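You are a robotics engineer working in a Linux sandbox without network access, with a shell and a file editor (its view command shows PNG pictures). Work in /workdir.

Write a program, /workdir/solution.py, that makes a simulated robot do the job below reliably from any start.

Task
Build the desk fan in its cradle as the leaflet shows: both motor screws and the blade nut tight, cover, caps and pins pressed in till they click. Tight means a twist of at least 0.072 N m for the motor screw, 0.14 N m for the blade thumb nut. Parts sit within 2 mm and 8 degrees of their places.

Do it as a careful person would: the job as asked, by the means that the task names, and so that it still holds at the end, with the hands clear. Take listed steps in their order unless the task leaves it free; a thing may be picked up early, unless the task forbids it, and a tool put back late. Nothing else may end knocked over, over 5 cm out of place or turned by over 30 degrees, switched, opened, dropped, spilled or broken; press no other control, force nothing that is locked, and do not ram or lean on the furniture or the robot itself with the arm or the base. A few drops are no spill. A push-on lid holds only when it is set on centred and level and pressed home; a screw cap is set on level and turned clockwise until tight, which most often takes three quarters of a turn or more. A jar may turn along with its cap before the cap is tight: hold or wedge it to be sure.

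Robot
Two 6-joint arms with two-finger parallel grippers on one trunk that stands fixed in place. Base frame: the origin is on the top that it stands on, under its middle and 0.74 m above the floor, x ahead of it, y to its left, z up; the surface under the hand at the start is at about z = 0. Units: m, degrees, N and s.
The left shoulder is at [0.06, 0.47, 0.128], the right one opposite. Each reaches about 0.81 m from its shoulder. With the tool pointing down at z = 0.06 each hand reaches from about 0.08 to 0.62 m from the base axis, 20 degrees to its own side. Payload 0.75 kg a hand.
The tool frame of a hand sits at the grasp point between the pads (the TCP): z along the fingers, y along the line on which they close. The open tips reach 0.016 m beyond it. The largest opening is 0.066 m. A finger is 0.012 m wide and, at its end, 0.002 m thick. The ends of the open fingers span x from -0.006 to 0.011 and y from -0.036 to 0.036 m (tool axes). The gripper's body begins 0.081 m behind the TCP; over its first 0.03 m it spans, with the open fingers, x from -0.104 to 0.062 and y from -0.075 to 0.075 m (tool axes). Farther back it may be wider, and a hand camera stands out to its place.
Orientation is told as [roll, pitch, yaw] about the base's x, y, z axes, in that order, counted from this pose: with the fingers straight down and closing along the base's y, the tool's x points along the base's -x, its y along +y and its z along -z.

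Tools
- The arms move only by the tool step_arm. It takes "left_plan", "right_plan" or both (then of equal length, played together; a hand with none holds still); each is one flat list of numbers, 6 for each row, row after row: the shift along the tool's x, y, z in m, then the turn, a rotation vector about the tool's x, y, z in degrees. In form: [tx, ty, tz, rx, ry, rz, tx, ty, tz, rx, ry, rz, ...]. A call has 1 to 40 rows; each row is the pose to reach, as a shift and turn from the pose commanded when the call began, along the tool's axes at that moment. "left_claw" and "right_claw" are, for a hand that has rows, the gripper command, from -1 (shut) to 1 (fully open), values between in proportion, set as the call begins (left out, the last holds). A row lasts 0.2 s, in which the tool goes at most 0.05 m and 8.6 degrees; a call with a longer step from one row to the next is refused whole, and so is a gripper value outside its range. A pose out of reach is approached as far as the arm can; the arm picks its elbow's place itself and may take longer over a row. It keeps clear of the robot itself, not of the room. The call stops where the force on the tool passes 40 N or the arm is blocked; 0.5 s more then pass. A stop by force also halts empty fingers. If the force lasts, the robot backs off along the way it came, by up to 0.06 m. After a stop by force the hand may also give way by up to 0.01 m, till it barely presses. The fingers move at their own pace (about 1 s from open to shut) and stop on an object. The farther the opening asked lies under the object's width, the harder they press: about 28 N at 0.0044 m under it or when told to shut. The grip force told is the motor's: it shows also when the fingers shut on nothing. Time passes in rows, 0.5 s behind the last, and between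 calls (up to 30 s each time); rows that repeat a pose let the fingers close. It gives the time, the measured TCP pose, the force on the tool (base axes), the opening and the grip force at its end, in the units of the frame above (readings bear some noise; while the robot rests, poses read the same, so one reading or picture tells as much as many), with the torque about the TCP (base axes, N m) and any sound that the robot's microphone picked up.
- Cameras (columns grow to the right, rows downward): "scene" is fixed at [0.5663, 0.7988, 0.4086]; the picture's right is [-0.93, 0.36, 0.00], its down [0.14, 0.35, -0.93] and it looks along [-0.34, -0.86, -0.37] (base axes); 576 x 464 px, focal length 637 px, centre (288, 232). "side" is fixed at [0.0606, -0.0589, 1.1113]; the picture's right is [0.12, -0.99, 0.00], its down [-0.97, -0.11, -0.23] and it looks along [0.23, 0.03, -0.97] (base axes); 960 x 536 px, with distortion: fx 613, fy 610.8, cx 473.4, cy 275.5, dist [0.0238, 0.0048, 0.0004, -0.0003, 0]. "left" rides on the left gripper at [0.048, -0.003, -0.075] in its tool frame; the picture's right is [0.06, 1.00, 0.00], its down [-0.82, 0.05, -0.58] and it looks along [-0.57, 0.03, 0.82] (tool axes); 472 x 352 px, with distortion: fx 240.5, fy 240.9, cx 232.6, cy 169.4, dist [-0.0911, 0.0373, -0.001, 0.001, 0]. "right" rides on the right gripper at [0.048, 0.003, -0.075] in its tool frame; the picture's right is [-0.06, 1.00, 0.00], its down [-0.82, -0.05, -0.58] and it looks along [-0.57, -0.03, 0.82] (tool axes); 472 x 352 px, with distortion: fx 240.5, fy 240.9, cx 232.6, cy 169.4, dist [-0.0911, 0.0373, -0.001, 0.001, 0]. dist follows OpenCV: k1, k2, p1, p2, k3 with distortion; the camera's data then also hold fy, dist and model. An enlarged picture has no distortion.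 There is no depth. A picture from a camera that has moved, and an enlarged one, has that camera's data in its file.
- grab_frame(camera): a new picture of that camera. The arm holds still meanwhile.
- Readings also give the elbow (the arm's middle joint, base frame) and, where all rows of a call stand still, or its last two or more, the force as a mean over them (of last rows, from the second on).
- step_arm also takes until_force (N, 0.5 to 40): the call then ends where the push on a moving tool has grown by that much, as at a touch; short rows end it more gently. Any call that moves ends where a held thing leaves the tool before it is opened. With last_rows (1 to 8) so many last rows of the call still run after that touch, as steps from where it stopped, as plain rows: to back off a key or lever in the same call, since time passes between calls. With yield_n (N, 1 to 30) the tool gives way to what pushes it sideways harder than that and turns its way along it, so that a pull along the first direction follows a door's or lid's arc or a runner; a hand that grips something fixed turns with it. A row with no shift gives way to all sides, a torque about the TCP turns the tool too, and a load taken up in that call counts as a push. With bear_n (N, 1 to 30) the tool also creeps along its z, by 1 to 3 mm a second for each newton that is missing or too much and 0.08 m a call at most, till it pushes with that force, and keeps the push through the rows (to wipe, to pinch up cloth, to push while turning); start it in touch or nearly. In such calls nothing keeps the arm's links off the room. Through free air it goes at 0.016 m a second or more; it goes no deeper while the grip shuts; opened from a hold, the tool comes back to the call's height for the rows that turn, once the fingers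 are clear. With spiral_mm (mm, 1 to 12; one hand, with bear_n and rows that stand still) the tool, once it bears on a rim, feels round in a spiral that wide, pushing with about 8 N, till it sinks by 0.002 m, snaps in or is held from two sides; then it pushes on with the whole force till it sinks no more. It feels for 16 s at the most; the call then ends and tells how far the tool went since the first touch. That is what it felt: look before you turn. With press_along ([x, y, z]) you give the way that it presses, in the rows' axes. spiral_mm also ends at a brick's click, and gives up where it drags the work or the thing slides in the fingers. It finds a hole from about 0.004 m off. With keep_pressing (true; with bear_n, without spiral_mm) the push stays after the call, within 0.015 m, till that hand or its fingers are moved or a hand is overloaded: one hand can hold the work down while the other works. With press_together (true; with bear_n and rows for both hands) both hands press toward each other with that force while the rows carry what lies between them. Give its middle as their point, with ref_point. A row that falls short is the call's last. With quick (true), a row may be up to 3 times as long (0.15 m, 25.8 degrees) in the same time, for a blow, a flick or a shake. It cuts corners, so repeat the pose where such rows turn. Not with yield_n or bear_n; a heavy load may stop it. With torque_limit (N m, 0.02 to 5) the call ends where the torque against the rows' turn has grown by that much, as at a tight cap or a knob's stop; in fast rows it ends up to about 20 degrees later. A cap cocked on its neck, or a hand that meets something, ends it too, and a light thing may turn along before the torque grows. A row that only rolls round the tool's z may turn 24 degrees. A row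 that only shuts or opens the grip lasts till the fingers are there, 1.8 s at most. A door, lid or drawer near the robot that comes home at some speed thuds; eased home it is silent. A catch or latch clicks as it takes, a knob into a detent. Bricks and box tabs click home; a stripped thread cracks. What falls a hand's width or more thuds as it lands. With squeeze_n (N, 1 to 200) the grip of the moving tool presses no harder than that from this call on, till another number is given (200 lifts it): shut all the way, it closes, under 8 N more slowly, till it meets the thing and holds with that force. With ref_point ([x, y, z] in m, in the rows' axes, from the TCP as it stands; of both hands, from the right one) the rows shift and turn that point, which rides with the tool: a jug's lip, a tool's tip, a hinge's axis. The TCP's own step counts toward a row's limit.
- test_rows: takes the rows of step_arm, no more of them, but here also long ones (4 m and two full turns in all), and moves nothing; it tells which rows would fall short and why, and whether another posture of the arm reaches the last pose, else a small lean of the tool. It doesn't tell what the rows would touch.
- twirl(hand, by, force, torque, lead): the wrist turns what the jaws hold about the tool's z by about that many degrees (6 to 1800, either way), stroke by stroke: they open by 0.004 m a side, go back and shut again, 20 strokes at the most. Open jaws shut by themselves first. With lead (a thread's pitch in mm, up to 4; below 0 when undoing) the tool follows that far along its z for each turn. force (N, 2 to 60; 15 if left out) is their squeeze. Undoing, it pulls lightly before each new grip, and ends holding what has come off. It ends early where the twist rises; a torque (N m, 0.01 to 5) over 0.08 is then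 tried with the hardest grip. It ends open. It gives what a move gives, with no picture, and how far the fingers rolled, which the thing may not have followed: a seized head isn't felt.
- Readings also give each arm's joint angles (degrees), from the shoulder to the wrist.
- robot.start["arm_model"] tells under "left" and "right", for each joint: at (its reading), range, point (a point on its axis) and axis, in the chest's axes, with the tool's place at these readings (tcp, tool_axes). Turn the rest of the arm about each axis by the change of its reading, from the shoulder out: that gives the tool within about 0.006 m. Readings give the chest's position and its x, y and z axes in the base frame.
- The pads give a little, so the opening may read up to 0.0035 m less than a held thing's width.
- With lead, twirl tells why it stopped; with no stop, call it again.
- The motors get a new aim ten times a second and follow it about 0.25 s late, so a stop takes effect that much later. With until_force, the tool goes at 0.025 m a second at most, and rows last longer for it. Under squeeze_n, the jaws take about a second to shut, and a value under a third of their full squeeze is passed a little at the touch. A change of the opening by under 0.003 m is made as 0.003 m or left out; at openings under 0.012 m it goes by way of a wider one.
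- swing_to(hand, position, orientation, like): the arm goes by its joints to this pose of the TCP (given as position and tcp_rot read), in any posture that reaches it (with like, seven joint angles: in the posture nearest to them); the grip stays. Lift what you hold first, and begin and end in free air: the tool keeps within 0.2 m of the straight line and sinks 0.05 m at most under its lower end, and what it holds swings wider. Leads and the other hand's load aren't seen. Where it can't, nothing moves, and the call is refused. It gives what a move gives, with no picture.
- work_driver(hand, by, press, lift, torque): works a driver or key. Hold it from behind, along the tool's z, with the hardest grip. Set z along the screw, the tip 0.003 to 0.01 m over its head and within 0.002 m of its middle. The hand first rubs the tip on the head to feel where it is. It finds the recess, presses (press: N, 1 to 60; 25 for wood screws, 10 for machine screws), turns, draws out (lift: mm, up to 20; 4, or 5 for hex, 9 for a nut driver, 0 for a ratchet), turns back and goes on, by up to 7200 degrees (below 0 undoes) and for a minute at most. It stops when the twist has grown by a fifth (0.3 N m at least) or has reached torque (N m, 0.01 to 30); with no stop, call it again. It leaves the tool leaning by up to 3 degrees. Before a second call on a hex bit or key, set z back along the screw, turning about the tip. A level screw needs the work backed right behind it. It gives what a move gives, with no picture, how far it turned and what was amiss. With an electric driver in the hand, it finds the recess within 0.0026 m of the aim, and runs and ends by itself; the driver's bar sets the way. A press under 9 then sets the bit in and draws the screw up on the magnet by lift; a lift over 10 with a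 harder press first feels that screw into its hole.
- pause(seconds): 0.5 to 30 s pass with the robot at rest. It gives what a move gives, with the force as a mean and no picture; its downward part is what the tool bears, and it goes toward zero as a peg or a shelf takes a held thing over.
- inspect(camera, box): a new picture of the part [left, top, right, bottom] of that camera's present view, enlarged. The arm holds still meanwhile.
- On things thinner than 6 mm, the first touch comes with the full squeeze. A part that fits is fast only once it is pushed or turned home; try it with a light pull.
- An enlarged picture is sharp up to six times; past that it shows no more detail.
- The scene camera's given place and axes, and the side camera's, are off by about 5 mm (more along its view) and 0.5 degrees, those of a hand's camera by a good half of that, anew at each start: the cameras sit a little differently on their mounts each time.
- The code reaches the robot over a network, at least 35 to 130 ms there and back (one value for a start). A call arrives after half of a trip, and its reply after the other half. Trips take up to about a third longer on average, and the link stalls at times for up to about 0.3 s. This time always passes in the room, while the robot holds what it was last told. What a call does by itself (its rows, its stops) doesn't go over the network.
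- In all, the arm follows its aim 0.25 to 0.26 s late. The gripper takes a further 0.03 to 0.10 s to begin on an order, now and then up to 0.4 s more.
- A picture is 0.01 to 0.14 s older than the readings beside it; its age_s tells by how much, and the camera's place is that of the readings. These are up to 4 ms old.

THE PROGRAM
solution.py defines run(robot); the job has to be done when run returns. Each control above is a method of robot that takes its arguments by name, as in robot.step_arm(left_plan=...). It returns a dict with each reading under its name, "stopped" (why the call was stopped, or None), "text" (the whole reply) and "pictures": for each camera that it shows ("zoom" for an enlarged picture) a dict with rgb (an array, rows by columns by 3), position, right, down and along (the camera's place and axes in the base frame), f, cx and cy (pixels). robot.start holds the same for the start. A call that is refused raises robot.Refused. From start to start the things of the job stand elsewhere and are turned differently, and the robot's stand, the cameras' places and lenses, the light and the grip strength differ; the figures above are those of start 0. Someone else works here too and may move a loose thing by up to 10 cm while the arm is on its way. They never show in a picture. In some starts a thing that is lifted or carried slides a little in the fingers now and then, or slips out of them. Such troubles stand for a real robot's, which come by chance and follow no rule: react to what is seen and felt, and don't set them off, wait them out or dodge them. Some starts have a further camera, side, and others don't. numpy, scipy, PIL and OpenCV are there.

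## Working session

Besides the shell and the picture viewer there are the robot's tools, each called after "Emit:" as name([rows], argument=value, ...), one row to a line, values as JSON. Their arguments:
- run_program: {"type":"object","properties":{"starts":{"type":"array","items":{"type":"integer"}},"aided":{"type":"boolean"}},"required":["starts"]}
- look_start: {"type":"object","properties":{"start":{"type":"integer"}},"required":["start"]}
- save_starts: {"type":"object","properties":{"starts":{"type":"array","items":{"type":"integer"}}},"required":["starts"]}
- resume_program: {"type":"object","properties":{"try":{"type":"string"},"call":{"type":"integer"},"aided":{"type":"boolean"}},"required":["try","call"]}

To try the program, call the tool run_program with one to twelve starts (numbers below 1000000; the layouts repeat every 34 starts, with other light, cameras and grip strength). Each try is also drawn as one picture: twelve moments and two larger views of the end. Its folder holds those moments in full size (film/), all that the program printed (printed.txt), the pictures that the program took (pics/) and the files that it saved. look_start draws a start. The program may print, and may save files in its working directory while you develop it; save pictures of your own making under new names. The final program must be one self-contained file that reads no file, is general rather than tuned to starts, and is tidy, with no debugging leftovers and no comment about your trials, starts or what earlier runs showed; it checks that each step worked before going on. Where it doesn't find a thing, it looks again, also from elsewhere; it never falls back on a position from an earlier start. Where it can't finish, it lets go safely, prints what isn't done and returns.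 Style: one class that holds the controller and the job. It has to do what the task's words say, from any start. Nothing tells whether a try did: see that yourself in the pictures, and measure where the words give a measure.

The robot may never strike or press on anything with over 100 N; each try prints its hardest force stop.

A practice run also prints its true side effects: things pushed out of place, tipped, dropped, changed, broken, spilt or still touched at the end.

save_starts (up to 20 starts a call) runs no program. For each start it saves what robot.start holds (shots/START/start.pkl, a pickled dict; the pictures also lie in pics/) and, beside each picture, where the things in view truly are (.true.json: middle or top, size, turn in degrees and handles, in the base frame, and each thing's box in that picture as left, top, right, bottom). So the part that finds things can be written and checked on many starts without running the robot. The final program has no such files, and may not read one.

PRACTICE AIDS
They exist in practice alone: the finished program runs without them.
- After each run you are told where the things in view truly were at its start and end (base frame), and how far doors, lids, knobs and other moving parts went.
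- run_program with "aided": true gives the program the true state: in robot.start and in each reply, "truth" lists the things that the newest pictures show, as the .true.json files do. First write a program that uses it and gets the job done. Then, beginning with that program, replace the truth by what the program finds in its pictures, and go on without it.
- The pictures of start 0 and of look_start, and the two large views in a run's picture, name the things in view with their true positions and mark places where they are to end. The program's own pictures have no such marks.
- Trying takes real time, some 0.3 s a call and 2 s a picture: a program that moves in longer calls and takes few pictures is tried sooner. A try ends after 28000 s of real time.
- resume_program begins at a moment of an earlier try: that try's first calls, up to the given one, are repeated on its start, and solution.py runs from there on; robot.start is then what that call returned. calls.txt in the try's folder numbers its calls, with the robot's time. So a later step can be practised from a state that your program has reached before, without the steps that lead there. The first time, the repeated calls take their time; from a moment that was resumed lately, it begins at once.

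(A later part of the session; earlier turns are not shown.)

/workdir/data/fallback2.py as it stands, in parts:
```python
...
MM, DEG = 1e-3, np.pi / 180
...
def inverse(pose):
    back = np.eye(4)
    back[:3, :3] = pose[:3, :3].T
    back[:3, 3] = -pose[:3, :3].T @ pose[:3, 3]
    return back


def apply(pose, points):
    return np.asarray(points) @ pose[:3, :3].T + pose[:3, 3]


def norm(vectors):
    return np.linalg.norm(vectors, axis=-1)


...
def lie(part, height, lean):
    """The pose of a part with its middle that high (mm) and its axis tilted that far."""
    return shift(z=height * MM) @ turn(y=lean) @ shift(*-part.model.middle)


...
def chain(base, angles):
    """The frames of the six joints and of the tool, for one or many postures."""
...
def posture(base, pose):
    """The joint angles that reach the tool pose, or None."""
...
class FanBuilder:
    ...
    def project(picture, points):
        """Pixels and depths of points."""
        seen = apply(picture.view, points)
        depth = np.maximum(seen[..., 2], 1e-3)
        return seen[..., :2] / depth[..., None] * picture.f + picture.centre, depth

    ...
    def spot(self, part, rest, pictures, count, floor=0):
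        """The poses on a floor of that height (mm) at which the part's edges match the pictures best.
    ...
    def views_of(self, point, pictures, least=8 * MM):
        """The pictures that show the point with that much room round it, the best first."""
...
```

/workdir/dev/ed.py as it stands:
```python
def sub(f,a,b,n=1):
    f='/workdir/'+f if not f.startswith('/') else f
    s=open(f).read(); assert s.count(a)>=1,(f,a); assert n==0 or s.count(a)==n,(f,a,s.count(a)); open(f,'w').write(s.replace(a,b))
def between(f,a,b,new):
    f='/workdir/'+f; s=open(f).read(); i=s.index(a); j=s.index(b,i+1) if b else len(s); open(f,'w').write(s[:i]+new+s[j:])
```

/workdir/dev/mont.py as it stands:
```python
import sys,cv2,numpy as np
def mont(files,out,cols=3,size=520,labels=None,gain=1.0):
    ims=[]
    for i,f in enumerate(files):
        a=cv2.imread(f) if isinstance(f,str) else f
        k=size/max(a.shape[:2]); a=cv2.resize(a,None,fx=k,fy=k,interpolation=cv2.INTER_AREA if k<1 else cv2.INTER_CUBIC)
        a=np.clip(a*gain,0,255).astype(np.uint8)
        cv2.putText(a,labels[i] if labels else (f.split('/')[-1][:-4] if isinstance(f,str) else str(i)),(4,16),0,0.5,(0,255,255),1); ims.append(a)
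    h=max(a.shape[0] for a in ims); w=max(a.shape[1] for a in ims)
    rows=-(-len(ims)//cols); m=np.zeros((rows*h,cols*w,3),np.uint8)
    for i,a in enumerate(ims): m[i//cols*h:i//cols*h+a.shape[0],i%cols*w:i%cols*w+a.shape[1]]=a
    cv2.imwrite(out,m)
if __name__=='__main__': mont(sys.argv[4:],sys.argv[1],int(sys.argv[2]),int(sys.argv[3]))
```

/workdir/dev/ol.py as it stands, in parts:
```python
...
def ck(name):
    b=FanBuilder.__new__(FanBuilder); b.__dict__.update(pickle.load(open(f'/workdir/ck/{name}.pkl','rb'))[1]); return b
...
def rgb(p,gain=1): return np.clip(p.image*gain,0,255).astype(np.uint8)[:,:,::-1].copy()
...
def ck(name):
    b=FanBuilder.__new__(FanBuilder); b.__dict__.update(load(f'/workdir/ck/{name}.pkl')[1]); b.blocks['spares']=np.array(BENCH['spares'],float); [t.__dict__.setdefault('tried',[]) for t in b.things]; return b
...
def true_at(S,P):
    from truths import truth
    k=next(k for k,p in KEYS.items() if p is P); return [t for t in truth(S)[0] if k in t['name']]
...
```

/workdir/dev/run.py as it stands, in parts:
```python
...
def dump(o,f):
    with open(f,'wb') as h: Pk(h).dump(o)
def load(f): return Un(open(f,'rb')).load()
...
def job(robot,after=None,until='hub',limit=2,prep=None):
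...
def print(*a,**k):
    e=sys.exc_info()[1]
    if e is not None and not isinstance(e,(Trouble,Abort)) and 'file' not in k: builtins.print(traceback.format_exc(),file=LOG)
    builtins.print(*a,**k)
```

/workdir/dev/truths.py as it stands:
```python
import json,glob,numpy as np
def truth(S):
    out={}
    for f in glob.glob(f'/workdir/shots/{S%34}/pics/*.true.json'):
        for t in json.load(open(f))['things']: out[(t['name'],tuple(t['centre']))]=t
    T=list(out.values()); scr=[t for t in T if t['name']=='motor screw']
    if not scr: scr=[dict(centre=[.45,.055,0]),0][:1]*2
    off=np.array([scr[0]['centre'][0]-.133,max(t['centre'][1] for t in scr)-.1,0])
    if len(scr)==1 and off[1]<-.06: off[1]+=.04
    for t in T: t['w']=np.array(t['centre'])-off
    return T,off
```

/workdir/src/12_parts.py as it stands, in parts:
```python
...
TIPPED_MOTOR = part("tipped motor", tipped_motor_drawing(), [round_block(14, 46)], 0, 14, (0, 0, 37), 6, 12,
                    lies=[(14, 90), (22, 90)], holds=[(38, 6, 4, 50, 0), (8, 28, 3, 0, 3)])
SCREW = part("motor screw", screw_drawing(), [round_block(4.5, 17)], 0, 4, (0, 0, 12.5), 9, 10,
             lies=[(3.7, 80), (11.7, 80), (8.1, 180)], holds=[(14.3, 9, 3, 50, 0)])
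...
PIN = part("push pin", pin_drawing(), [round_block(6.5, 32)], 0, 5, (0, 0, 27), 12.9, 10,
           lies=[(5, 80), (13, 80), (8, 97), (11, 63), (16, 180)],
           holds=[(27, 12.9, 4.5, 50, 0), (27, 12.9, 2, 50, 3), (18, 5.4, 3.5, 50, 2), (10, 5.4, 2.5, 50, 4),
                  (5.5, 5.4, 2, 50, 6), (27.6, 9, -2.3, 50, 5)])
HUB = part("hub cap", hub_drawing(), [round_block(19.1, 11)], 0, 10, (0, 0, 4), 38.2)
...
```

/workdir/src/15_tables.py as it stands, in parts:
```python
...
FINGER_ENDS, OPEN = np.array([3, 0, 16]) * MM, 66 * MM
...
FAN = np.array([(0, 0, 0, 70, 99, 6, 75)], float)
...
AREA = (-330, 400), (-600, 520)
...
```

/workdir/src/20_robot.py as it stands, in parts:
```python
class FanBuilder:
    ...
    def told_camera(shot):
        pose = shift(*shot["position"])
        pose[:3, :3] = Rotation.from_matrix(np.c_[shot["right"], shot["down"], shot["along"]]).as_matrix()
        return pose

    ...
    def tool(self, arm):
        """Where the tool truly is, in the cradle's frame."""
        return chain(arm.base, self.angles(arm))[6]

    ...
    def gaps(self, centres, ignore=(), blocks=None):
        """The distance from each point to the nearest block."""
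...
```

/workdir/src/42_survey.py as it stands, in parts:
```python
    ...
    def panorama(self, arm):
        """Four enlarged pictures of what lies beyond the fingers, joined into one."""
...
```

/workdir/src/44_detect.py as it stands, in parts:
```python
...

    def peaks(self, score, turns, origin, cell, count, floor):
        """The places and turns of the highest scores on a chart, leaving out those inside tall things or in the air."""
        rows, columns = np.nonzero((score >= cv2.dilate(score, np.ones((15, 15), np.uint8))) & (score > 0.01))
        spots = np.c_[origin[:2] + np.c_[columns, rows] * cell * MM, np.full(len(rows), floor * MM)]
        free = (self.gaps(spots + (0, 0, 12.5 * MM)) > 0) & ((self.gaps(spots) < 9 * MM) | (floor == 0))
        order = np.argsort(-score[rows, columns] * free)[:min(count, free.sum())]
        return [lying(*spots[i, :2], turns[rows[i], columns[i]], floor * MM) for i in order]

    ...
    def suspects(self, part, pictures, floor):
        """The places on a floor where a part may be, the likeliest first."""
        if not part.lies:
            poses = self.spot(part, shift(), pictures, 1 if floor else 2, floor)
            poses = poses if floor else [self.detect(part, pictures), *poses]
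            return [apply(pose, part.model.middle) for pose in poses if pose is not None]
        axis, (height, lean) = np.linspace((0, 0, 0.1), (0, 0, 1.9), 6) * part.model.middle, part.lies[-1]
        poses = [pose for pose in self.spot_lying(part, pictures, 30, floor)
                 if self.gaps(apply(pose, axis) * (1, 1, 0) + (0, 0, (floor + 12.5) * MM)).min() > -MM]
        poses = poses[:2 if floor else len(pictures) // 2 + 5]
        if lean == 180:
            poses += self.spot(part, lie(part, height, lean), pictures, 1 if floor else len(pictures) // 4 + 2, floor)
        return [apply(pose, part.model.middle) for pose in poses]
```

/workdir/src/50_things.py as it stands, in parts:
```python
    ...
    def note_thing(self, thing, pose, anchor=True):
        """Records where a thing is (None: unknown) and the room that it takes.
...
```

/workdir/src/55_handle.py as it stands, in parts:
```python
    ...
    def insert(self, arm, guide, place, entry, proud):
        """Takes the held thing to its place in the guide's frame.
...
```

View /workdir/v/a.png

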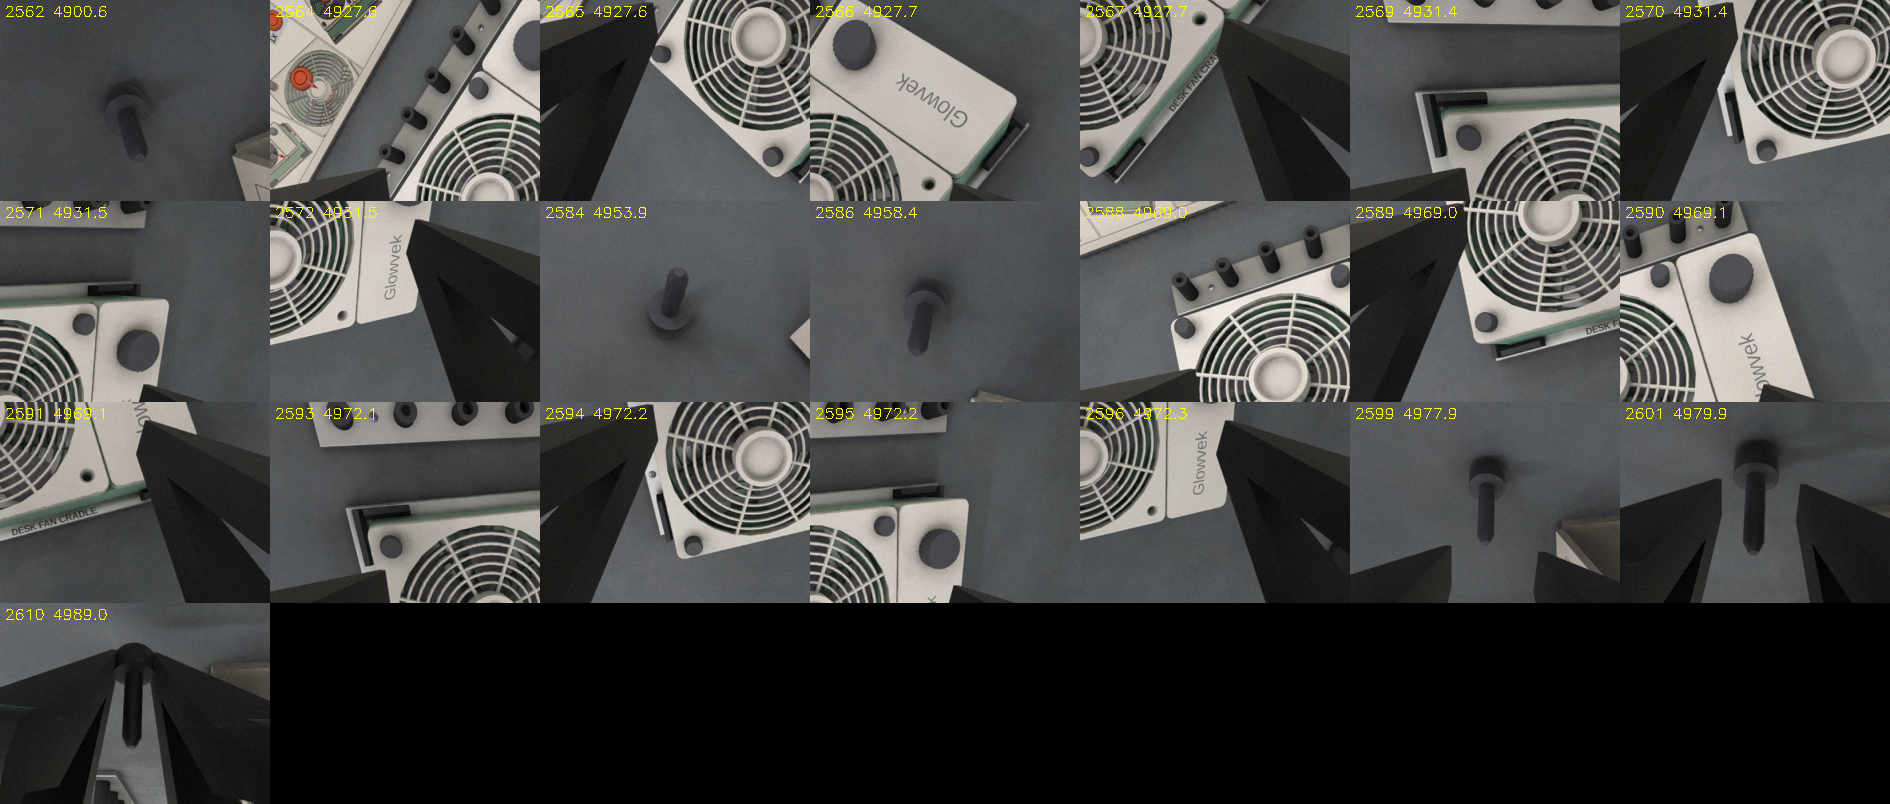

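```bash
cd /workdir; dev/py <<'E'
from truths import truth
for S in range(34):
    print(S,[(np.round(t['w']/MM).astype(int).tolist(),t['tilt']) for t in truth(S)[0] if 'pin' in t['name'] and (t['tilt']>120 or S==29)],sum('pin' in t['name'] for t in truth(S)[0]))
print(truth(29)[1])
E
cat src/40_look.py | sed -n 1,60p
```

```text
0 [] 4
1 [] 4
2 [] 4
3 [] 4
4 [] 4
5 [] 4
6 [] 4
7 [] 4
8 [] 4
9 [] 4
10 [] 4
11 [] 4
12 [] 4
13 [] 4
14 [] 4
15 [] 4
16 [] 4
17 [] 4
18 [] 4
19 [] 4
20 [] 4
21 [([102, 72, 16], 180)] 4
22 [] 4
23 [] 4
24 [] 4
25 [] 4
26 [] 4
27 [] 4
28 [] 4
29 [([175, 294, 14], 128), ([80, -249, 5], 80), ([15, -58, 13], 80), ([100, -97, 5], 80)] 4
30 [] 4
31 [] 4
32 [] 4
33 [] 4
[ 0.32 -0.05  0.  ]

    # --------------------------------------------------------------- looking

    def picture(self, arm, points=None, margin=6.0, most=5.0):
        """An undistorted picture from a hand's camera, enlarged to the points with a margin (mm)."""
        size, lens = arm.size, arm.lens
        low, high = np.zeros(2), size
        if points is not None:
            seen = apply(inverse(self.tool(arm) @ arm.mount), points)
            depth = np.maximum(seen[:, 2:], 0.02)
            rays = np.clip(np.vstack([(seen[:, :2] + way * margin * MM) / depth for way in (1, -1)]), -1.2, 1.2)
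            square = (rays ** 2).sum(1, keepdims=True)
            pixels = rays * (1 + lens["dist"][0] * square + lens["dist"][1] * square ** 2) * lens["f"]
            pixels = np.clip(pixels + (lens["cx"], lens["cy"]), 0, size)
            span = size * np.clip((np.ptp(pixels, axis=0) / size).max(), 1 / most, 1)
            low = np.clip((pixels.min(0) + pixels.max(0) - span) / 2, 0, size - span)
            high = low + span
        return self.snap(arm, low, high)

    def snap(self, arm, low, high):
        shot = self.robot.inspect(camera=arm.name, box=np.r_[low, high].tolist())["pictures"]["zoom"]
        read = self.told_angles(arm, self.told_camera(shot) @ inverse(arm.told_mount))
        tool, mate = chain(arm.base, read + arm.zeros)[6], self.other(arm)
        image = shot["rgb"].astype(np.float32)
        return SimpleNamespace(image=cv2.GaussianBlur(image, (0, 0), 0.7), f=shot["f"], read=read, tool=tool,
                               centre=np.array([shot["cx"], shot["cy"]]) - 0.5, view=inverse(tool @ arm.mount),
                               hands=[(tool, arm.width), (self.tool(mate), mate.width)])

    @staticmethod
    def eye_pose(arm, target, distance, roll=0.0, slant=(0.0, 0.0), up=0.25):
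        """The tool pose from which the camera sees the target, above the fingers, from that far.

        slant: the line of sight's lean (degrees) outward from the shoulder and to the left of that.
        roll: the camera's turn about that line; at 0 the fingers are on the shoulder's side.
        """
        out = np.degrees(np.arctan2(*(np.array(target) - arm.base[:3, 3])[1::-1]))
        sight = shift(*target) @ turn(z=out) @ turn(slant[1], -slant[0]) @ turn(z=roll - 90) @ turn(x=180)
        return sight @ shift(z=-distance) @ turn(x=-np.degrees(np.arctan(up))) @ inverse(arm.mount)

    # ----------------------------------------------------------- calibration

    def match_readings(self):
        """Learns how the told places of the cameras go with the told tool poses."""
        steps = {arm.name: [] for arm in self.arms}
        for _ in range(4):
            self.note(self.robot.pause(seconds=1.5))
            for arm in self.arms:
                shot = self.robot.inspect(camera=arm.name, box=[0, 0, *arm.size.tolist()])["pictures"]["zoom"]
                expected = self.told_pose(arm.name) @ arm.told_mount
                steps[arm.name].append(step_of(inverse(expected) @ self.told_camera(shot)))
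        for arm in self.arms:
            arm.told_mount = arm.told_mount @ motion(np.mean(steps[arm.name][1:], 0))

    def recalibrate(self, arm):
        """Fits the arm's errors to all its sights of the cradle."""
        reads = np.array([sight.read for sight in arm.sights])

        def misses(errors):
            base, zeros, mount = self.geometry(arm, errors)
            cameras = chain(base, reads + zeros)[:, 6] @ mount
```

```bash
cd /workdir; cat > solution.py <<'E'
import sys; sys.path.insert(0,'/workdir/dev')
from run import *
import run as R
@guarded
def run(robot):
    job(robot, until='survey', limit=3)
E
```

```text
(no output)
```

Emit:
run_program(starts=[29,97], aided=true)

```text
start 29: the program ran to its end; ended at 628 s after 296 calls; force stops 0; side effects: none; picture: runs/104_start29/film.png
truly, at the start (base frame, m): desk fan housing middle [0.308, 0.202, 0.024], turned 15.0 degrees; eared motor middle [0.463, 0.155, 0.023], turned 145.0 degrees; fan rotor middle [0.511, -0.371, 0.005], turned -98.0 degrees; battery pack middle [0.462, 0.247, 0.009], turned 53.0 degrees; speed board middle [0.394, -0.492, 0.014], turned -108.0 degrees; front guard middle [0.283, -0.232, 0.014], turned 87.0 degrees; motor screw middle [0.45, 0.015, 0.03], turned 0.0 degrees; push pin middle [0.492, 0.249, 0.014], turned 80.0 degrees; push pin middle [0.397, -0.294, 0.005], turned 110.0 degrees; push pin middle [0.332, -0.103, 0.013], turned 157.0 degrees; push pin middle [0.417, -0.142, 0.005], turned -34.0 degrees; blade thumb nut middle [0.503, 0.378, 0.007], turned -48.0 degrees; battery cover middle [0.327, -0.387, 0.01], turned -155.0 degrees; speed wheel cap middle [0.271, -0.592, 0.007], turned 129.0 degrees; hub cap middle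 [0.277, -0.519, 0.005], turned 83.0 degrees; electric cross screwdriver middle [0.312, 0.379, 0.159], turned 0.0 degrees
truly, at the end (base frame, m): desk fan housing middle [0.308, 0.202, 0.024], turned 15.0 degrees; eared motor middle [0.463, 0.155, 0.023], turned 145.0 degrees; fan rotor middle [0.511, -0.371, 0.005], turned -98.0 degrees; battery pack middle [0.462, 0.247, 0.009], turned 53.0 degrees; speed board middle [0.394, -0.492, 0.014], turned -108.0 degrees; front guard middle [0.283, -0.232, 0.014], turned 87.0 degrees; motor screw middle [0.45, 0.055, 0.03], turned 0.0 degrees; motor screw middle [0.45, 0.015, 0.03], turned 0.0 degrees; push pin middle [0.492, 0.249, 0.014], turned 80.0 degrees; push pin middle [0.397, -0.294, 0.005], turned 110.0 degrees; push pin middle [0.332, -0.103, 0.013], turned 157.0 degrees; push pin middle [0.417, -0.142, 0.005], turned -34.0 degrees; blade thumb nut middle [0.503, 0.378, 0.007], turned -48.0 degrees; battery cover middle [0.327, -0.387, 0.01], turned -155.0 degrees; speed wheel cap middle [0.271, -0.592, 0.007], turned 129.0 degrees; hub cap middle [0.277, -0.519, 0.005], turned 83.0 degrees
truly, parts that move: way bar (green end pushed in: it drives in; red: o slides from -5 (shut) to 5 (open) mm: 5 at the start, 5 to 5 on the way, 5 at the end; electric cross screwdriver shaft turns from 0 (shut) to 360 (open) degrees: 0 at the start, 0 to 0 on the way, 0 at the end
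104_start29 last ck ['survey:296']

start 97: the program ran to its end; ended at 640 s after 296 calls; force stops 0; side effects: none; picture: runs/104_start97/film.png
truly, at the start (base frame, m): desk fan housing middle [0.308, 0.202, 0.024], turned 15.0 degrees; eared motor middle [0.463, 0.156, 0.023], turned 145.0 degrees; fan rotor middle [0.512, -0.37, 0.005], turned -98.0 degrees; battery pack middle [0.462, 0.248, 0.009], turned 53.0 degrees; speed board middle [0.394, -0.492, 0.014], turned -108.0 degrees; front guard middle [0.283, -0.232, 0.014], turned 87.0 degrees; motor screw middle [0.45, 0.055, 0.03], turned 0.0 degrees; motor screw middle [0.45, 0.015, 0.03], turned 0.0 degrees; push pin middle [0.492, 0.25, 0.014], turned 80.0 degrees; push pin middle [0.397, -0.293, 0.005], turned 110.0 degrees; push pin middle [0.332, -0.103, 0.013], turned 157.0 degrees; push pin middle [0.417, -0.141, 0.005], turned -34.0 degrees; blade thumb nut middle [0.503, 0.378, 0.007], turned -48.0 degrees; battery cover middle [0.328, -0.387, 0.01], turned -155.0 degrees; speed wheel cap middle [0.272, -0.592, 0.007], turned 129.0 degrees; hub cap middle [0.277, -0.519, 0.005], turned 83.0 degrees
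truly, at the end (base frame, m): desk fan housing middle [0.308, 0.202, 0.024], turned 15.0 degrees; eared motor middle [0.463, 0.156, 0.023], turned 145.0 degrees; fan rotor middle [0.512, -0.37, 0.005], turned -98.0 degrees; battery pack middle [0.462, 0.248, 0.009], turned 53.0 degrees; speed board middle [0.394, -0.492, 0.014], turned -108.0 degrees; front guard middle [0.283, -0.232, 0.014], turned 87.0 degrees; motor screw middle [0.45, 0.055, 0.03], turned 0.0 degrees; motor screw middle [0.45, 0.015, 0.03], turned 0.0 degrees; push pin middle [0.492, 0.25, 0.014], turned 80.0 degrees; push pin middle [0.397, -0.293, 0.005], turned 110.0 degrees; push pin middle [0.332, -0.103, 0.013], turned 157.0 degrees; push pin middle [0.417, -0.141, 0.005], turned -34.0 degrees; blade thumb nut middle [0.503, 0.378, 0.007], turned -48.0 degrees; battery cover middle [0.328, -0.387, 0.01], turned -155.0 degrees; speed wheel cap middle [0.272, -0.592, 0.007], turned 129.0 degrees; hub cap middle [0.277, -0.519, 0.005], turned 83.0 degrees
104_start97 last ck ['survey:296']
```

```bash
cd /workdir; cat src/*.py > solution.py; grep -c . runs/104_start29/log.txt; grep "examine\|detect" runs/104_start29/log.txt | cut -c1-170 | tail -32; cat runs/101_start29/pics/$(ls runs/101_start29/pics | grep zoom.json | head -1); python3 - <<'E'
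L=[l.split() for l in open('/workdir/runs/101_start29/calls.txt')]
# runs of four inspects
out=[];i=0
while i<len(L)-3:
    if all(L[i+k][-1]=='inspect' for k in range(4)): out.append((int(L[i][0]),float(L[i][1]))); i+=4
    else: i+=1
print([o for o in out if o[1]>2000])
E
```

```text
37
[197 307s 142r] detect front guard [ -34.   -187.23   -0.34   -0.14   -0.     86.9 ]
[197 307s 151r] detect battery cover [  10.46 -341.96   -0.4     0.28   -0.22 -155.43]
[197 307s 153r] detect rotor [ 194.29 -326.86    0.57    0.06   -0.07    8.66]
[197 307s 156r] detect motor [146.22 200.73   0.22   0.06  -0.72 144.71]
[197 307s 159r] detect battery [145.23 292.69   0.07   0.03  -0.11  53.  ]
[197 307s 161r] detect speed board [  77.54 -447.39    0.32   -0.01   -0.02   71.57]
[197 307s 163r] detect hub cap [ -40.14 -474.3    -0.03    0.03   -0.05    0.  ]
[197 307s 164r] detect blade nut [185.96 423.41   0.47  -0.01  -0.06  24.32]
[197 307s 166r] detect speed wheel cap [ -45.21 -547.44   -0.19   -0.29   -0.21    0.  ]
[201 346s 181r] examine [  81. -251.] [0] () like 0.79 -> push pin [  80.46 -248.81    5.  ] tilt 80 yaw 20 ERR [0.5 0.2 0. ]
[205 358s 188r] examine [102. -98.] [0] () like 0.81 -> push pin [ 99.84 -97.     5.  ] tilt 80 yaw -124 ERR [-0.2 -0.   0. ]
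[209 368s 194r] examine [ 12. -58.] [0] () like 0.82 -> push pin [ 15.59 -58.03  13.  ] tilt 80 yaw 67 ERR [ 0.6 -0.   0. ]
[213 378s 201r] examine [ 216. -311.] [0] () like 0.34 -> None
[217 390s 208r] examine [-77.  17.] [0] () like 0.31 -> None
[221 403s 215r] examine [ 180. -303.] [0] () like 0.36 -> None
[225 414s 222r] examine [-77.  -2.] [0] () like 0.31 -> None
[229 427s 228r] examine [ 188. -354.] [0] () like 0.38 -> None
[233 438s 235r] examine [ 210. -346.] [0] () like 0.32 -> None
[237 451s 242r] examine [ 205. -303.] [0] () like 0.36 -> None
[242 468s 250r] examine [-68. 112.] [0] () like 0.20 -> None
[247 481s 257r] examine [-77. -14.] [0] () like 0.28 -> None
[252 495s 264r] examine [172. 193.] [0] () like 0.36 -> None
[257 508s 270r] examine [ 173. -362.] [0] () like 0.36 -> None
[261 520s 276r] examine [ -67. -110.] [0] () like 0.38 -> None
[265 531s 282r] examine [  31. -111.] [0] () like 0.19 -> None
[269 544s 289r] examine [135.  13.] [0] () like 0.19 -> None
[273 552s 294r] examine [ 16. -46.] [0] () like 0.83 -> push pin [ 15.45 -57.92  13.  ] tilt 80 yaw 66 ERR [0.4 0.1 0. ]
[278 568s 301r] examine [143. 112.] [0] () like 0.32 -> None
[283 586s 309r] examine [ 124. -111.] [0] () like 0.30 -> None
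[287 597s 315r] examine [ -44. -474.] [0] () like 0.21 -> None
[292 610s 322r] examine [124. 111.] [0] () like 0.26 -> None
[295 626s 331r] examine [ 51. 463.] [0] () like 0.29 -> None
{"position": [0.3271, 0.1793, 0.292], "right": [-0.056, 0.9984, 0.0134], "down": [0.8234, 0.0385, 0.566], "along": [0.5646, 0.0426, -0.8242], "f": 227.3, "cx": 233.2, "cy": 168.3, "age_s": 0.047}[(1248, 2021.2), (1253, 2024.4), (1307, 2104.4), (1312, 2107.2), (1317, 2112.0), (1322, 2114.8), (1327, 2117.9), (1332, 2120.9), (1338, 2133.9), (1343, 2136.9), (1348, 2141.1), (1355, 2153.1), (1360, 2155.9), (1365, 2159.5), (1370, 2162.1), (1375, 2166.0), (1380, 2169.2), (1385, 2172.0), (1390, 2175.6), (1395, 2178.4), (1400, 2181.3), (1406, 2190.5), (1411, 2193.3), (1416, 2196.9), (1421, 2201.2), (1585, 2768.2), (1590, 2772.8), (1595, 2776.8), (1600, 2779.8), (1605, 2782.6), (1612, 2792.9), (1617, 2796.9), (1622, 2801.2), (1627, 2804.2), (1632, 2807.1), (1637, 2809.9), (1642, 2813.1), (1647, 2816.3), (1652, 2819.3), (1657, 2822.6), (1662, 2825.1), (1667, 2833.0), (1672, 2836.0), (1677, 2839.9), (1682, 2843.0), (1687, 2845.9), (1692, 2850.2), (1866, 3465.3), (1871, 3468.7), (1876, 3471.7), (1881, 3474.9), (1886, 3479.9), (1891, 3482.8), (1897, 3494.4), (1902, 3497.3), (1907, 3500.5), (1913, 3509.1), (1918, 3512.4), (1923, 3515.6), (1928, 3521.0), (1933, 3523.8), (1938, 3528.2), (1943, 3534.4), (1948, 3537.1), (1953, 3540.0), (1958, 3543.2), (1963, 3545.8), (1968, 3549.3), (1973, 3552.5), (1978, 3556.9), (2151, 4124.9), (2156, 4128.9), (2162, 4140.3), (2167, 4144.3), (2172, 4147.1), (2177, 4149.9), (2183, 4155.9), (2188, 4159.2), (2193, 4163.8), (2198, 4166.6), (2203, 4169.9), (2208, 4172.5), (2213, 4175.5), (2218, 4178.8), (2223, 4182.0), (2228, 4185.0), (2233, 4187.7), (2238, 4190.3), (2243, 4193.3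), (2248, 4196.0), (2254, 4207.4), (2259, 4211.0), (2264, 4215.5), (2438, 4785.1), (2443, 4788.3), (2449, 4797.9), (2454, 4801.1), (2459, 4804.3), (2464, 4807.1), (2469, 4809.9), (2474, 4812.7), (2479, 4815.5), (2485, 4824.3), (2490, 4827.9), (2495, 4830.6), (2500, 4835.2), (2505, 4838.0), (2510, 4842.6), (2515, 4848.2), (2520, 4850.8), (2525, 4853.6), (2530, 4857.6), (2535, 4864.2), (2540, 4867.2), (2545, 4869.8), (2550, 4874.0), (2564, 4927.6), (2569, 4931.4), (2588, 4969.0), (2593, 4972.1), (2625, 5023.9), (2630, 5027.2), (2675, 5098.7), (2680, 5102.7)]
```

```bash
cd /workdir; cat >> dev/ol.py <<'E'
def replay_sweep(run,b,lo,hi):
    """panoramas of an unaided run between two call numbers, with the calibration of builder b"""
    import json
    ins=[int(c[0]) for c in (l.split() for l in open(f'/workdir/runs/{run}/calls.txt')) if c[-1]=='inspect']
    F=dict(zip(ins,sorted(glob.glob(f'/workdir/runs/{run}/pics/*_zoom.png'),key=lambda f:int(os.path.basename(f).split('_')[0]))))
    def shot(n):
        d=json.load(open(F[n][:-4]+'.json')); d['rgb']=cv2.imread(F[n])[:,:,::-1]; return d
    def tile(n):
        s=shot(n); T=None; best=None
        for a in b.arms:
            X=b.told_camera(s)@inverse(a.told_mount); q=posture(a.stand,X)
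            if q is not None and (best is None or (X[1,3]+.045>0)==(a is b.left)): best=(a,q)
        a,q=best; tool=chain(a.base,q+a.zeros)[6]
        return SimpleNamespace(image=cv2.GaussianBlur(s['rgb'].astype(np.float32),(0,0),.7),f=s['f'],read=q,tool=tool,centre=np.array([s['cx'],s['cy']])-.5,view=inverse(tool@a.mount),hands=[(tool,OPEN)])
    out=[];n=lo
    while n<=hi:
        if all(n+k in F for k in range(4)):
            tiles=[tile(n+k) for k in range(4)]; c=FanBuilder.__new__(FanBuilder); c.snap=lambda *a:tiles.pop(0)
            out.append(c.panorama(SimpleNamespace(size=np.ones(2)))); out[-1].fits={}; n+=4
        else: n+=1
    return out
E
dev/py <<'E'
b=ck('29_survey')
for t in b.things[1:]:
    if t.part is not HUB: b.note_thing(t,None)
b.blocks['fan']=FAN
SW=[replay_sweep('101_start29',b,*r) for r in ((1307,1425),(1585,1696),(1866,1982),(2151,2268),(2438,2554))]
dump((b,SW),'/workdir/data/head29.pkl')
ims=[];lab=[]
for k,P in enumerate(SW):
    poses=b.spot(PIN,lie(PIN,16,180),P,60,0)
    M=np.array([apply(p,PIN.model.middle) for p in poses])/MM
    d=norm(M[:,:2]-(185,295)); i=d.argmin(); print(len(P),'rank',i,M[i],d[i])
    for p in b.views_of(np.array([.185,.295,.005]),P)[:3]:
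        u=b.project(p,np.array([.185,.295,.005]))[0].astype(int); im=np.pad(rgb(p,1.8),((80,80),(80,80),(0,0)))
        ims.append(im[u[1]:u[1]+160,u[0]:u[0]+160].copy()); lab.append(str(k))
mont(ims,'/workdir/v/a.png',6,300,lab)
E
```

```text
Traceback (most recent call last):
  File "/workdir/dev/_t.py", line 6, in <module>
    SW=[replay_sweep('101_start29',b,*r) for r in ((1307,1425),(1585,1696),(1866,1982),(2151,2268),(2438,2554))]
        ~~~~~~~~~~~~^^^^^^^^^^^^^^^^^^^^
  File "/workdir/dev/ol.py", line 195, in replay_sweep
    tiles=[tile(n+k) for k in range(4)]; c=FanBuilder.__new__(FanBuilder); c.snap=lambda *a:tiles.pop(0)
           ~~~~^^^^^
  File "/workdir/dev/ol.py", line 190, in tile
    a,q=best; tool=chain(a.base,q+a.zeros)[6]
    ^^^
TypeError: cannot unpack non-iterable NoneType object
```

View /workdir/v/a.png

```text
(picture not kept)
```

```bash
cd /workdir; python3 - <<'E'
s=open('dev/ol.py').read()
s=s.replace("""            tiles=[tile(n+k) for k in range(4)]; c=""","""            try: tiles=[tile(n+k) for k in range(4)]
            except TypeError: n+=4; print('skip',n); continue
            c=""")
open('dev/ol.py','w').write(s)
E
dev/py <<'E'
b=ck('29_survey')
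for t in b.things[1:]:
    if t.part is not HUB: b.note_thing(t,None)
b.blocks['fan']=FAN
SW=[replay_sweep('101_start29',b,*r) for r in ((1307,1425),(1585,1696),(1866,1982),(2151,2268),(2438,2554))]
dump((b.__dict__,SW),'/workdir/data/head29.pkl')
ims=[];lab=[]
for k,P in enumerate(SW):
    poses=b.spot(PIN,lie(PIN,16,180),P,60,0)
    M=np.array([apply(p,PIN.model.middle) for p in poses])/MM
    d=norm(M[:,:2]-(185,295)); i=d.argmin(); print(len(P),'rank',i,M[i],d[i])
    for p in b.views_of(np.array([.185,.295,.005]),P)[:3]:
        u=b.project(p,np.array([.185,.295,.005]))[0].astype(int); im=np.pad(rgb(p,1.8),((80,80),(80,80),(0,0)))
        ims.append(im[u[1]:u[1]+160,u[0]:u[0]+160].copy()); lab.append(str(k))
mont(ims,'/workdir/v/a.png',6,300,lab)
E
```

```text
Traceback (most recent call last):
  File "/workdir/dev/ol.py", line 195, in replay_sweep
    try: tiles=[tile(n+k) for k in range(4)]
                ~~~~^^^^^
  File "/workdir/dev/ol.py", line 190, in tile
    a,q=best; tool=chain(a.base,q+a.zeros)[6]
    ^^^
TypeError: cannot unpack non-iterable NoneType object

skip 1604
Traceback (most recent call last):
  File "/workdir/dev/ol.py", line 195, in replay_sweep
    try: tiles=[tile(n+k) for k in range(4)]
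                ~~~~^^^^^
  File "/workdir/dev/ol.py", line 190, in tile
    a,q=best; tool=chain(a.base,q+a.zeros)[6]
    ^^^
TypeError: cannot unpack non-iterable NoneType object

skip 1661
Traceback (most recent call last):
  File "/workdir/dev/ol.py", line 195, in replay_sweep
    try: tiles=[tile(n+k) for k in range(4)]
                ~~~~^^^^^
  File "/workdir/dev/ol.py", line 190, in tile
    a,q=best; tool=chain(a.base,q+a.zeros)[6]
    ^^^
TypeError: cannot unpack non-iterable NoneType object

skip 2197
23 rank 42 [190.8 293.6  16. ] 5.966573556070512
20 rank 30 [193.2 291.2  16. ] 9.037698822156052
23 rank 9 [190.8 293.6  16. ] 5.966573556070512
22 rank 21 [193.2 292.   16. ] 8.731551981177306
23 rank 35 [191.6 293.6  16. ] 6.746851117373234
```

View /workdir/v/a.png

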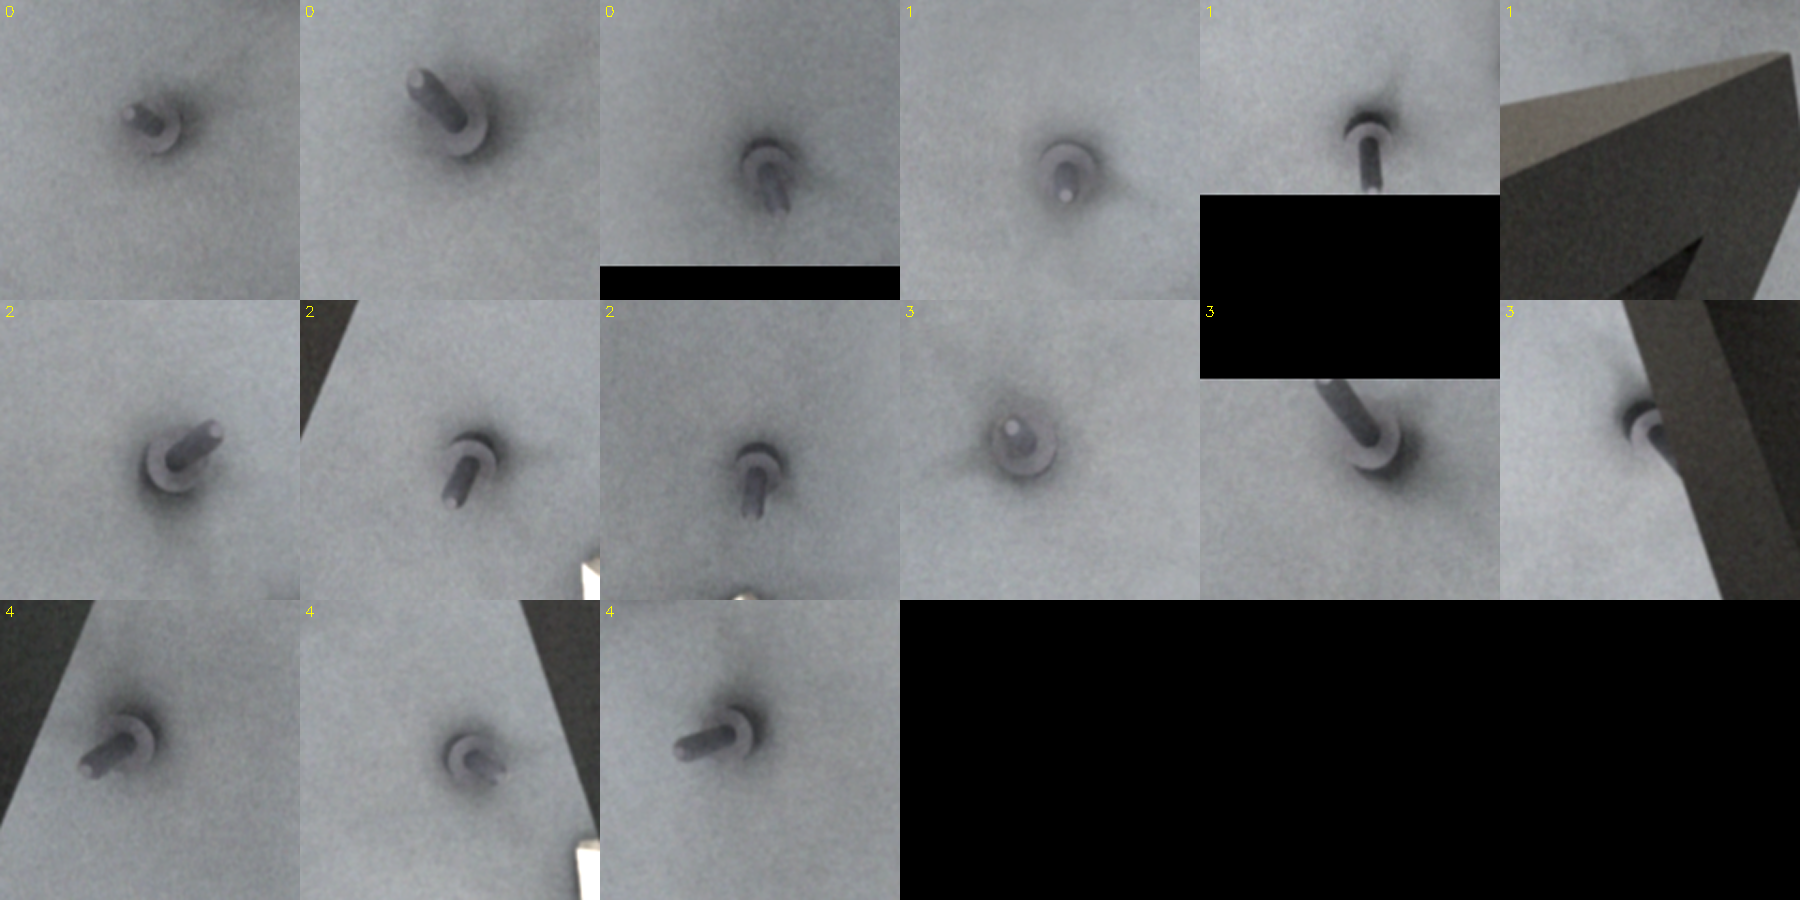

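```bash
cd /workdir/dev; cat > _e.py <<'E'
from ed import sub
sub('src/44_detect.py','''    def peaks(self, score, turns''','''    def blots(self, pictures, count):
        """The places where the pictures show a small dark spot with the plain bench all round it."""
        cell, origin, score = 2, np.array([AREA[0][0], AREA[1][0], 4]) * MM, 0
        rows, columns = np.indices(np.ptp(AREA, axis=1)[::-1] // cell)
        grid = origin + np.dstack([columns, rows, 0 * rows]) * cell * MM
        ring = cv2.circle(np.zeros((23, 23), np.uint8), (11, 11), 11, 1)
        for picture in pictures:
            grey = np.log(cv2.GaussianBlur(picture.image.mean(2), (0, 0), 2) + 10)
            level = cv2.remap(grey, np.float32(self.project(picture, grid)[0]), None, cv2.INTER_LINEAR)
            level = cv2.GaussianBlur(level, (0, 0), 1.5)
            darkest, lightest = cv2.erode(level, ring), cv2.dilate(level, ring)
            score = score + np.clip(darkest - level, 0, 0.15) * (lightest - darkest < 0.2)
        score = cv2.GaussianBlur(np.float32(score * (self.gaps(grid) > 8 * MM)), (0, 0), 1)
        return self.peaks(score, 0 * score, origin, cell, count, 0)

    def peaks(self, score, turns''')
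E
python3 _e.py; cd ..; dev/py <<'E' 2>&1 | grep -v "^ *$"
import time
d,SW=load('/workdir/data/head29.pkl'); b=FanBuilder.__new__(FanBuilder); b.__dict__.update(d)
pk=FanBuilder.peaks
def pk2(s,score,turns,origin,cell,count,floor):
    r=pk(s,score,turns,origin,cell,count,floor); s.sc=[score[tuple(np.round((p[:2,3]-origin[:2])/cell/MM).astype(int)[::-1])] for p in r]; return r
FanBuilder.peaks=pk2
for P in SW:
    t0=time.time(); r=b.blots(P,6); print([(*np.round(p[:2,3]/MM).astype(int).tolist(),round(float(s),2)) for p,s in zip(r,b.sc)],round(time.time()-t0,1))
for S in SVY:
    b,P,ch,org,pins=svy(S)
    r=b.blots(P,8); T=np.array([t['w'][:2] for t in true_at(S,PIN)])
    print(S,[(*np.round(p[:2,3]/MM).astype(int).tolist(),round(float(s),2),'PIN' if norm(T-p[:2,3]).min()<.018 else '') for p,s in zip(r,b.sc)])
E
```

```text
[(188, 294, 0.37), (398, -344, 0.14), (260, 382, 0.09), (162, 128, 0.06), (-330, 168, 0.06), (8, -528, 0.04)] 1.5
[(192, 292, 0.15), (148, -558, 0.15), (-144, -242, 0.06), (284, -506, 0.06), (-148, -194, 0.03), (-134, 10, 0.02)] 1.0
[(190, 290, 0.45), (-330, -264, 0.14), (-112, 46, 0.1), (266, -488, 0.07), (62, 474, 0.06), (178, -396, 0.05)] 1.3
[(192, 292, 0.15), (194, 8, 0.05), (260, -280, 0.04), (-2, -500, 0.03), (36, -210, 0.02), (398, -588, 0.02)] 1.2
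[(188, 290, 0.29), (394, -490, 0.13), (246, 300, 0.1), (-104, 42, 0.06), (266, -480, 0.04), (56, -516, 0.04)] 1.4
0 [(-218, 72, 0.06, ''), (72, 262, 0.03, ''), (34, -212, 0.02, ''), (152, -306, 0.02, ''), (188, -532, 0.01, ''), (-176, 56, 0.01, ''), (92, -302, 0.01, ''), (-224, 310, 0.01, '')]
1 [(-124, -2, 0.33, 'PIN'), (168, 246, 0.11, ''), (72, -430, 0.11, 'PIN'), (-218, 66, 0.08, ''), (356, -534, 0.03, ''), (170, -102, 0.02, 'PIN'), (272, -480, 0.02, ''), (70, 288, 0.02, '')]
2 [(152, 166, 0.24, 'PIN'), (-114, -492, 0.16, ''), (96, -210, 0.13, 'PIN'), (144, 204, 0.1, 'PIN'), (180, -128, 0.07, ''), (-94, -162, 0.05, ''), (30, -212, 0.03, ''), (246, -510, 0.02, '')]
3 [(-92, -196, 0.11, ''), (196, 508, 0.07, ''), (198, -320, 0.07, 'PIN'), (6, 346, 0.05, ''), (362, -532, 0.04, ''), (268, 246, 0.03, ''), (112, -386, 0.03, ''), (-214, -186, 0.02, '')]
4 [(398, -336, 0.14, ''), (148, 212, 0.14, 'PIN'), (-78, -178, 0.12, ''), (114, 218, 0.12, ''), (70, -188, 0.12, 'PIN'), (-108, -168, 0.08, 'PIN'), (-178, -240, 0.08, ''), (-24, 324, 0.08, '')]
6 [(194, -262, 0.21, 'PIN'), (-228, 52, 0.09, ''), (364, -538, 0.06, ''), (182, 246, 0.05, ''), (-128, -142, 0.03, ''), (108, 40, 0.02, ''), (72, 286, 0.02, ''), (-130, -26, 0.02, '')]
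7 [(20, 216, 0.17, 'PIN'), (94, 196, 0.14, 'PIN'), (188, -282, 0.1, 'PIN'), (398, -322, 0.08, ''), (-222, 66, 0.06, ''), (-20, 330, 0.06, ''), (-164, -74, 0.06, ''), (354, -534, 0.02, '')]
10 [(164, -334, 0.15, 'PIN'), (100, -396, 0.05, ''), (180, 246, 0.04, ''), (78, -362, 0.04, ''), (364, -552, 0.04, ''), (-162, -66, 0.04, ''), (270, -480, 0.03, ''), (-224, 66, 0.03, '')]
12 [(-114, 32, 0.12, 'PIN'), (2, 518, 0.08, ''), (-2, 336, 0.07, ''), (286, 410, 0.04, ''), (-4, -120, 0.04, ''), (216, 518, 0.02, ''), (398, -362, 0.01, ''), (324, -532, 0.01, '')]
18 [(108, 64, 0.06, ''), (-226, 74, 0.06, ''), (332, 260, 0.04, ''), (-158, -66, 0.04, ''), (-128, -144, 0.03, ''), (-22, -572, 0.03, ''), (-130, -26, 0.03, ''), (338, -474, 0.02, '')]
21 [(144, -238, 0.15, 'PIN'), (128, 190, 0.11, 'PIN'), (-234, 62, 0.07, ''), (104, 50, 0.07, ''), (336, 246, 0.06, ''), (-166, -254, 0.03, ''), (-172, -168, 0.02, ''), (-128, 140, 0.02, '')]
23 [(42, -356, 0.09, 'PIN'), (-226, 64, 0.09, ''), (342, 252, 0.08, ''), (196, -522, 0.04, ''), (-90, -388, 0.03, ''), (-258, 230, 0.02, ''), (-60, -434, 0.02, ''), (-130, -26, 0.02, '')]
```

```bash
cd /workdir/dev; cat > _e.py <<'E'
from ed import sub
sub('src/44_detect.py','''        poses = poses[:2 if floor else len(pictures) // 2 + 5]
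''','''        blots = [] if floor else self.blots(pictures, len(pictures) // 8 + 1)
        poses = poses[:2] if floor else poses[:4] + blots + poses[4:len(pictures) // 2 + 5]
''')
E
python3 _e.py; cd ..; dev/py <<'E' 2>&1 | grep -v "^ *$"
d,SW=load('/workdir/data/head29.pkl'); b=FanBuilder.__new__(FanBuilder); b.__dict__.update(d)
for P in SW[:2]+[SW[0][:1]]:
    print(np.round(np.array(b.suspects(PIN,P,0))[:8,:2]/MM).astype(int).tolist())
print(len(b.suspects(SCREW,SW[0],0)),len(b.suspects(TIPPED_MOTOR,SW[0][:4],0)),len(b.suspects(PIN,SW[0][:4],8)))
E
cat src/*.py > solution.py; awk 'length>120' solution.py; cat runs/101_start30/printed.txt runs/101_start32/printed.txt
```

```text
[[132, -116], [132, 114], [-76, 20], [-36, -112], [188, 294], [398, -344], [260, 382], [-78, 27]]
[[128, 89], [-39, -111], [144, 105], [-80, -82], [192, 292], [148, -558], [-144, -242], [-67, -114]]
[[194, 298], [123, 486], [91, 485], [84, 485], [188, 296], [139, 450], [131, 478], [76, 478]]
26 8 3
465 s: the fingers can't get at the push pin
1289 s: the battery isn't where it was
The fan is built.
1765 s: the push pin isn't where it was
2050 s: the push pin has turned in the fingers
The fan is built.
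```

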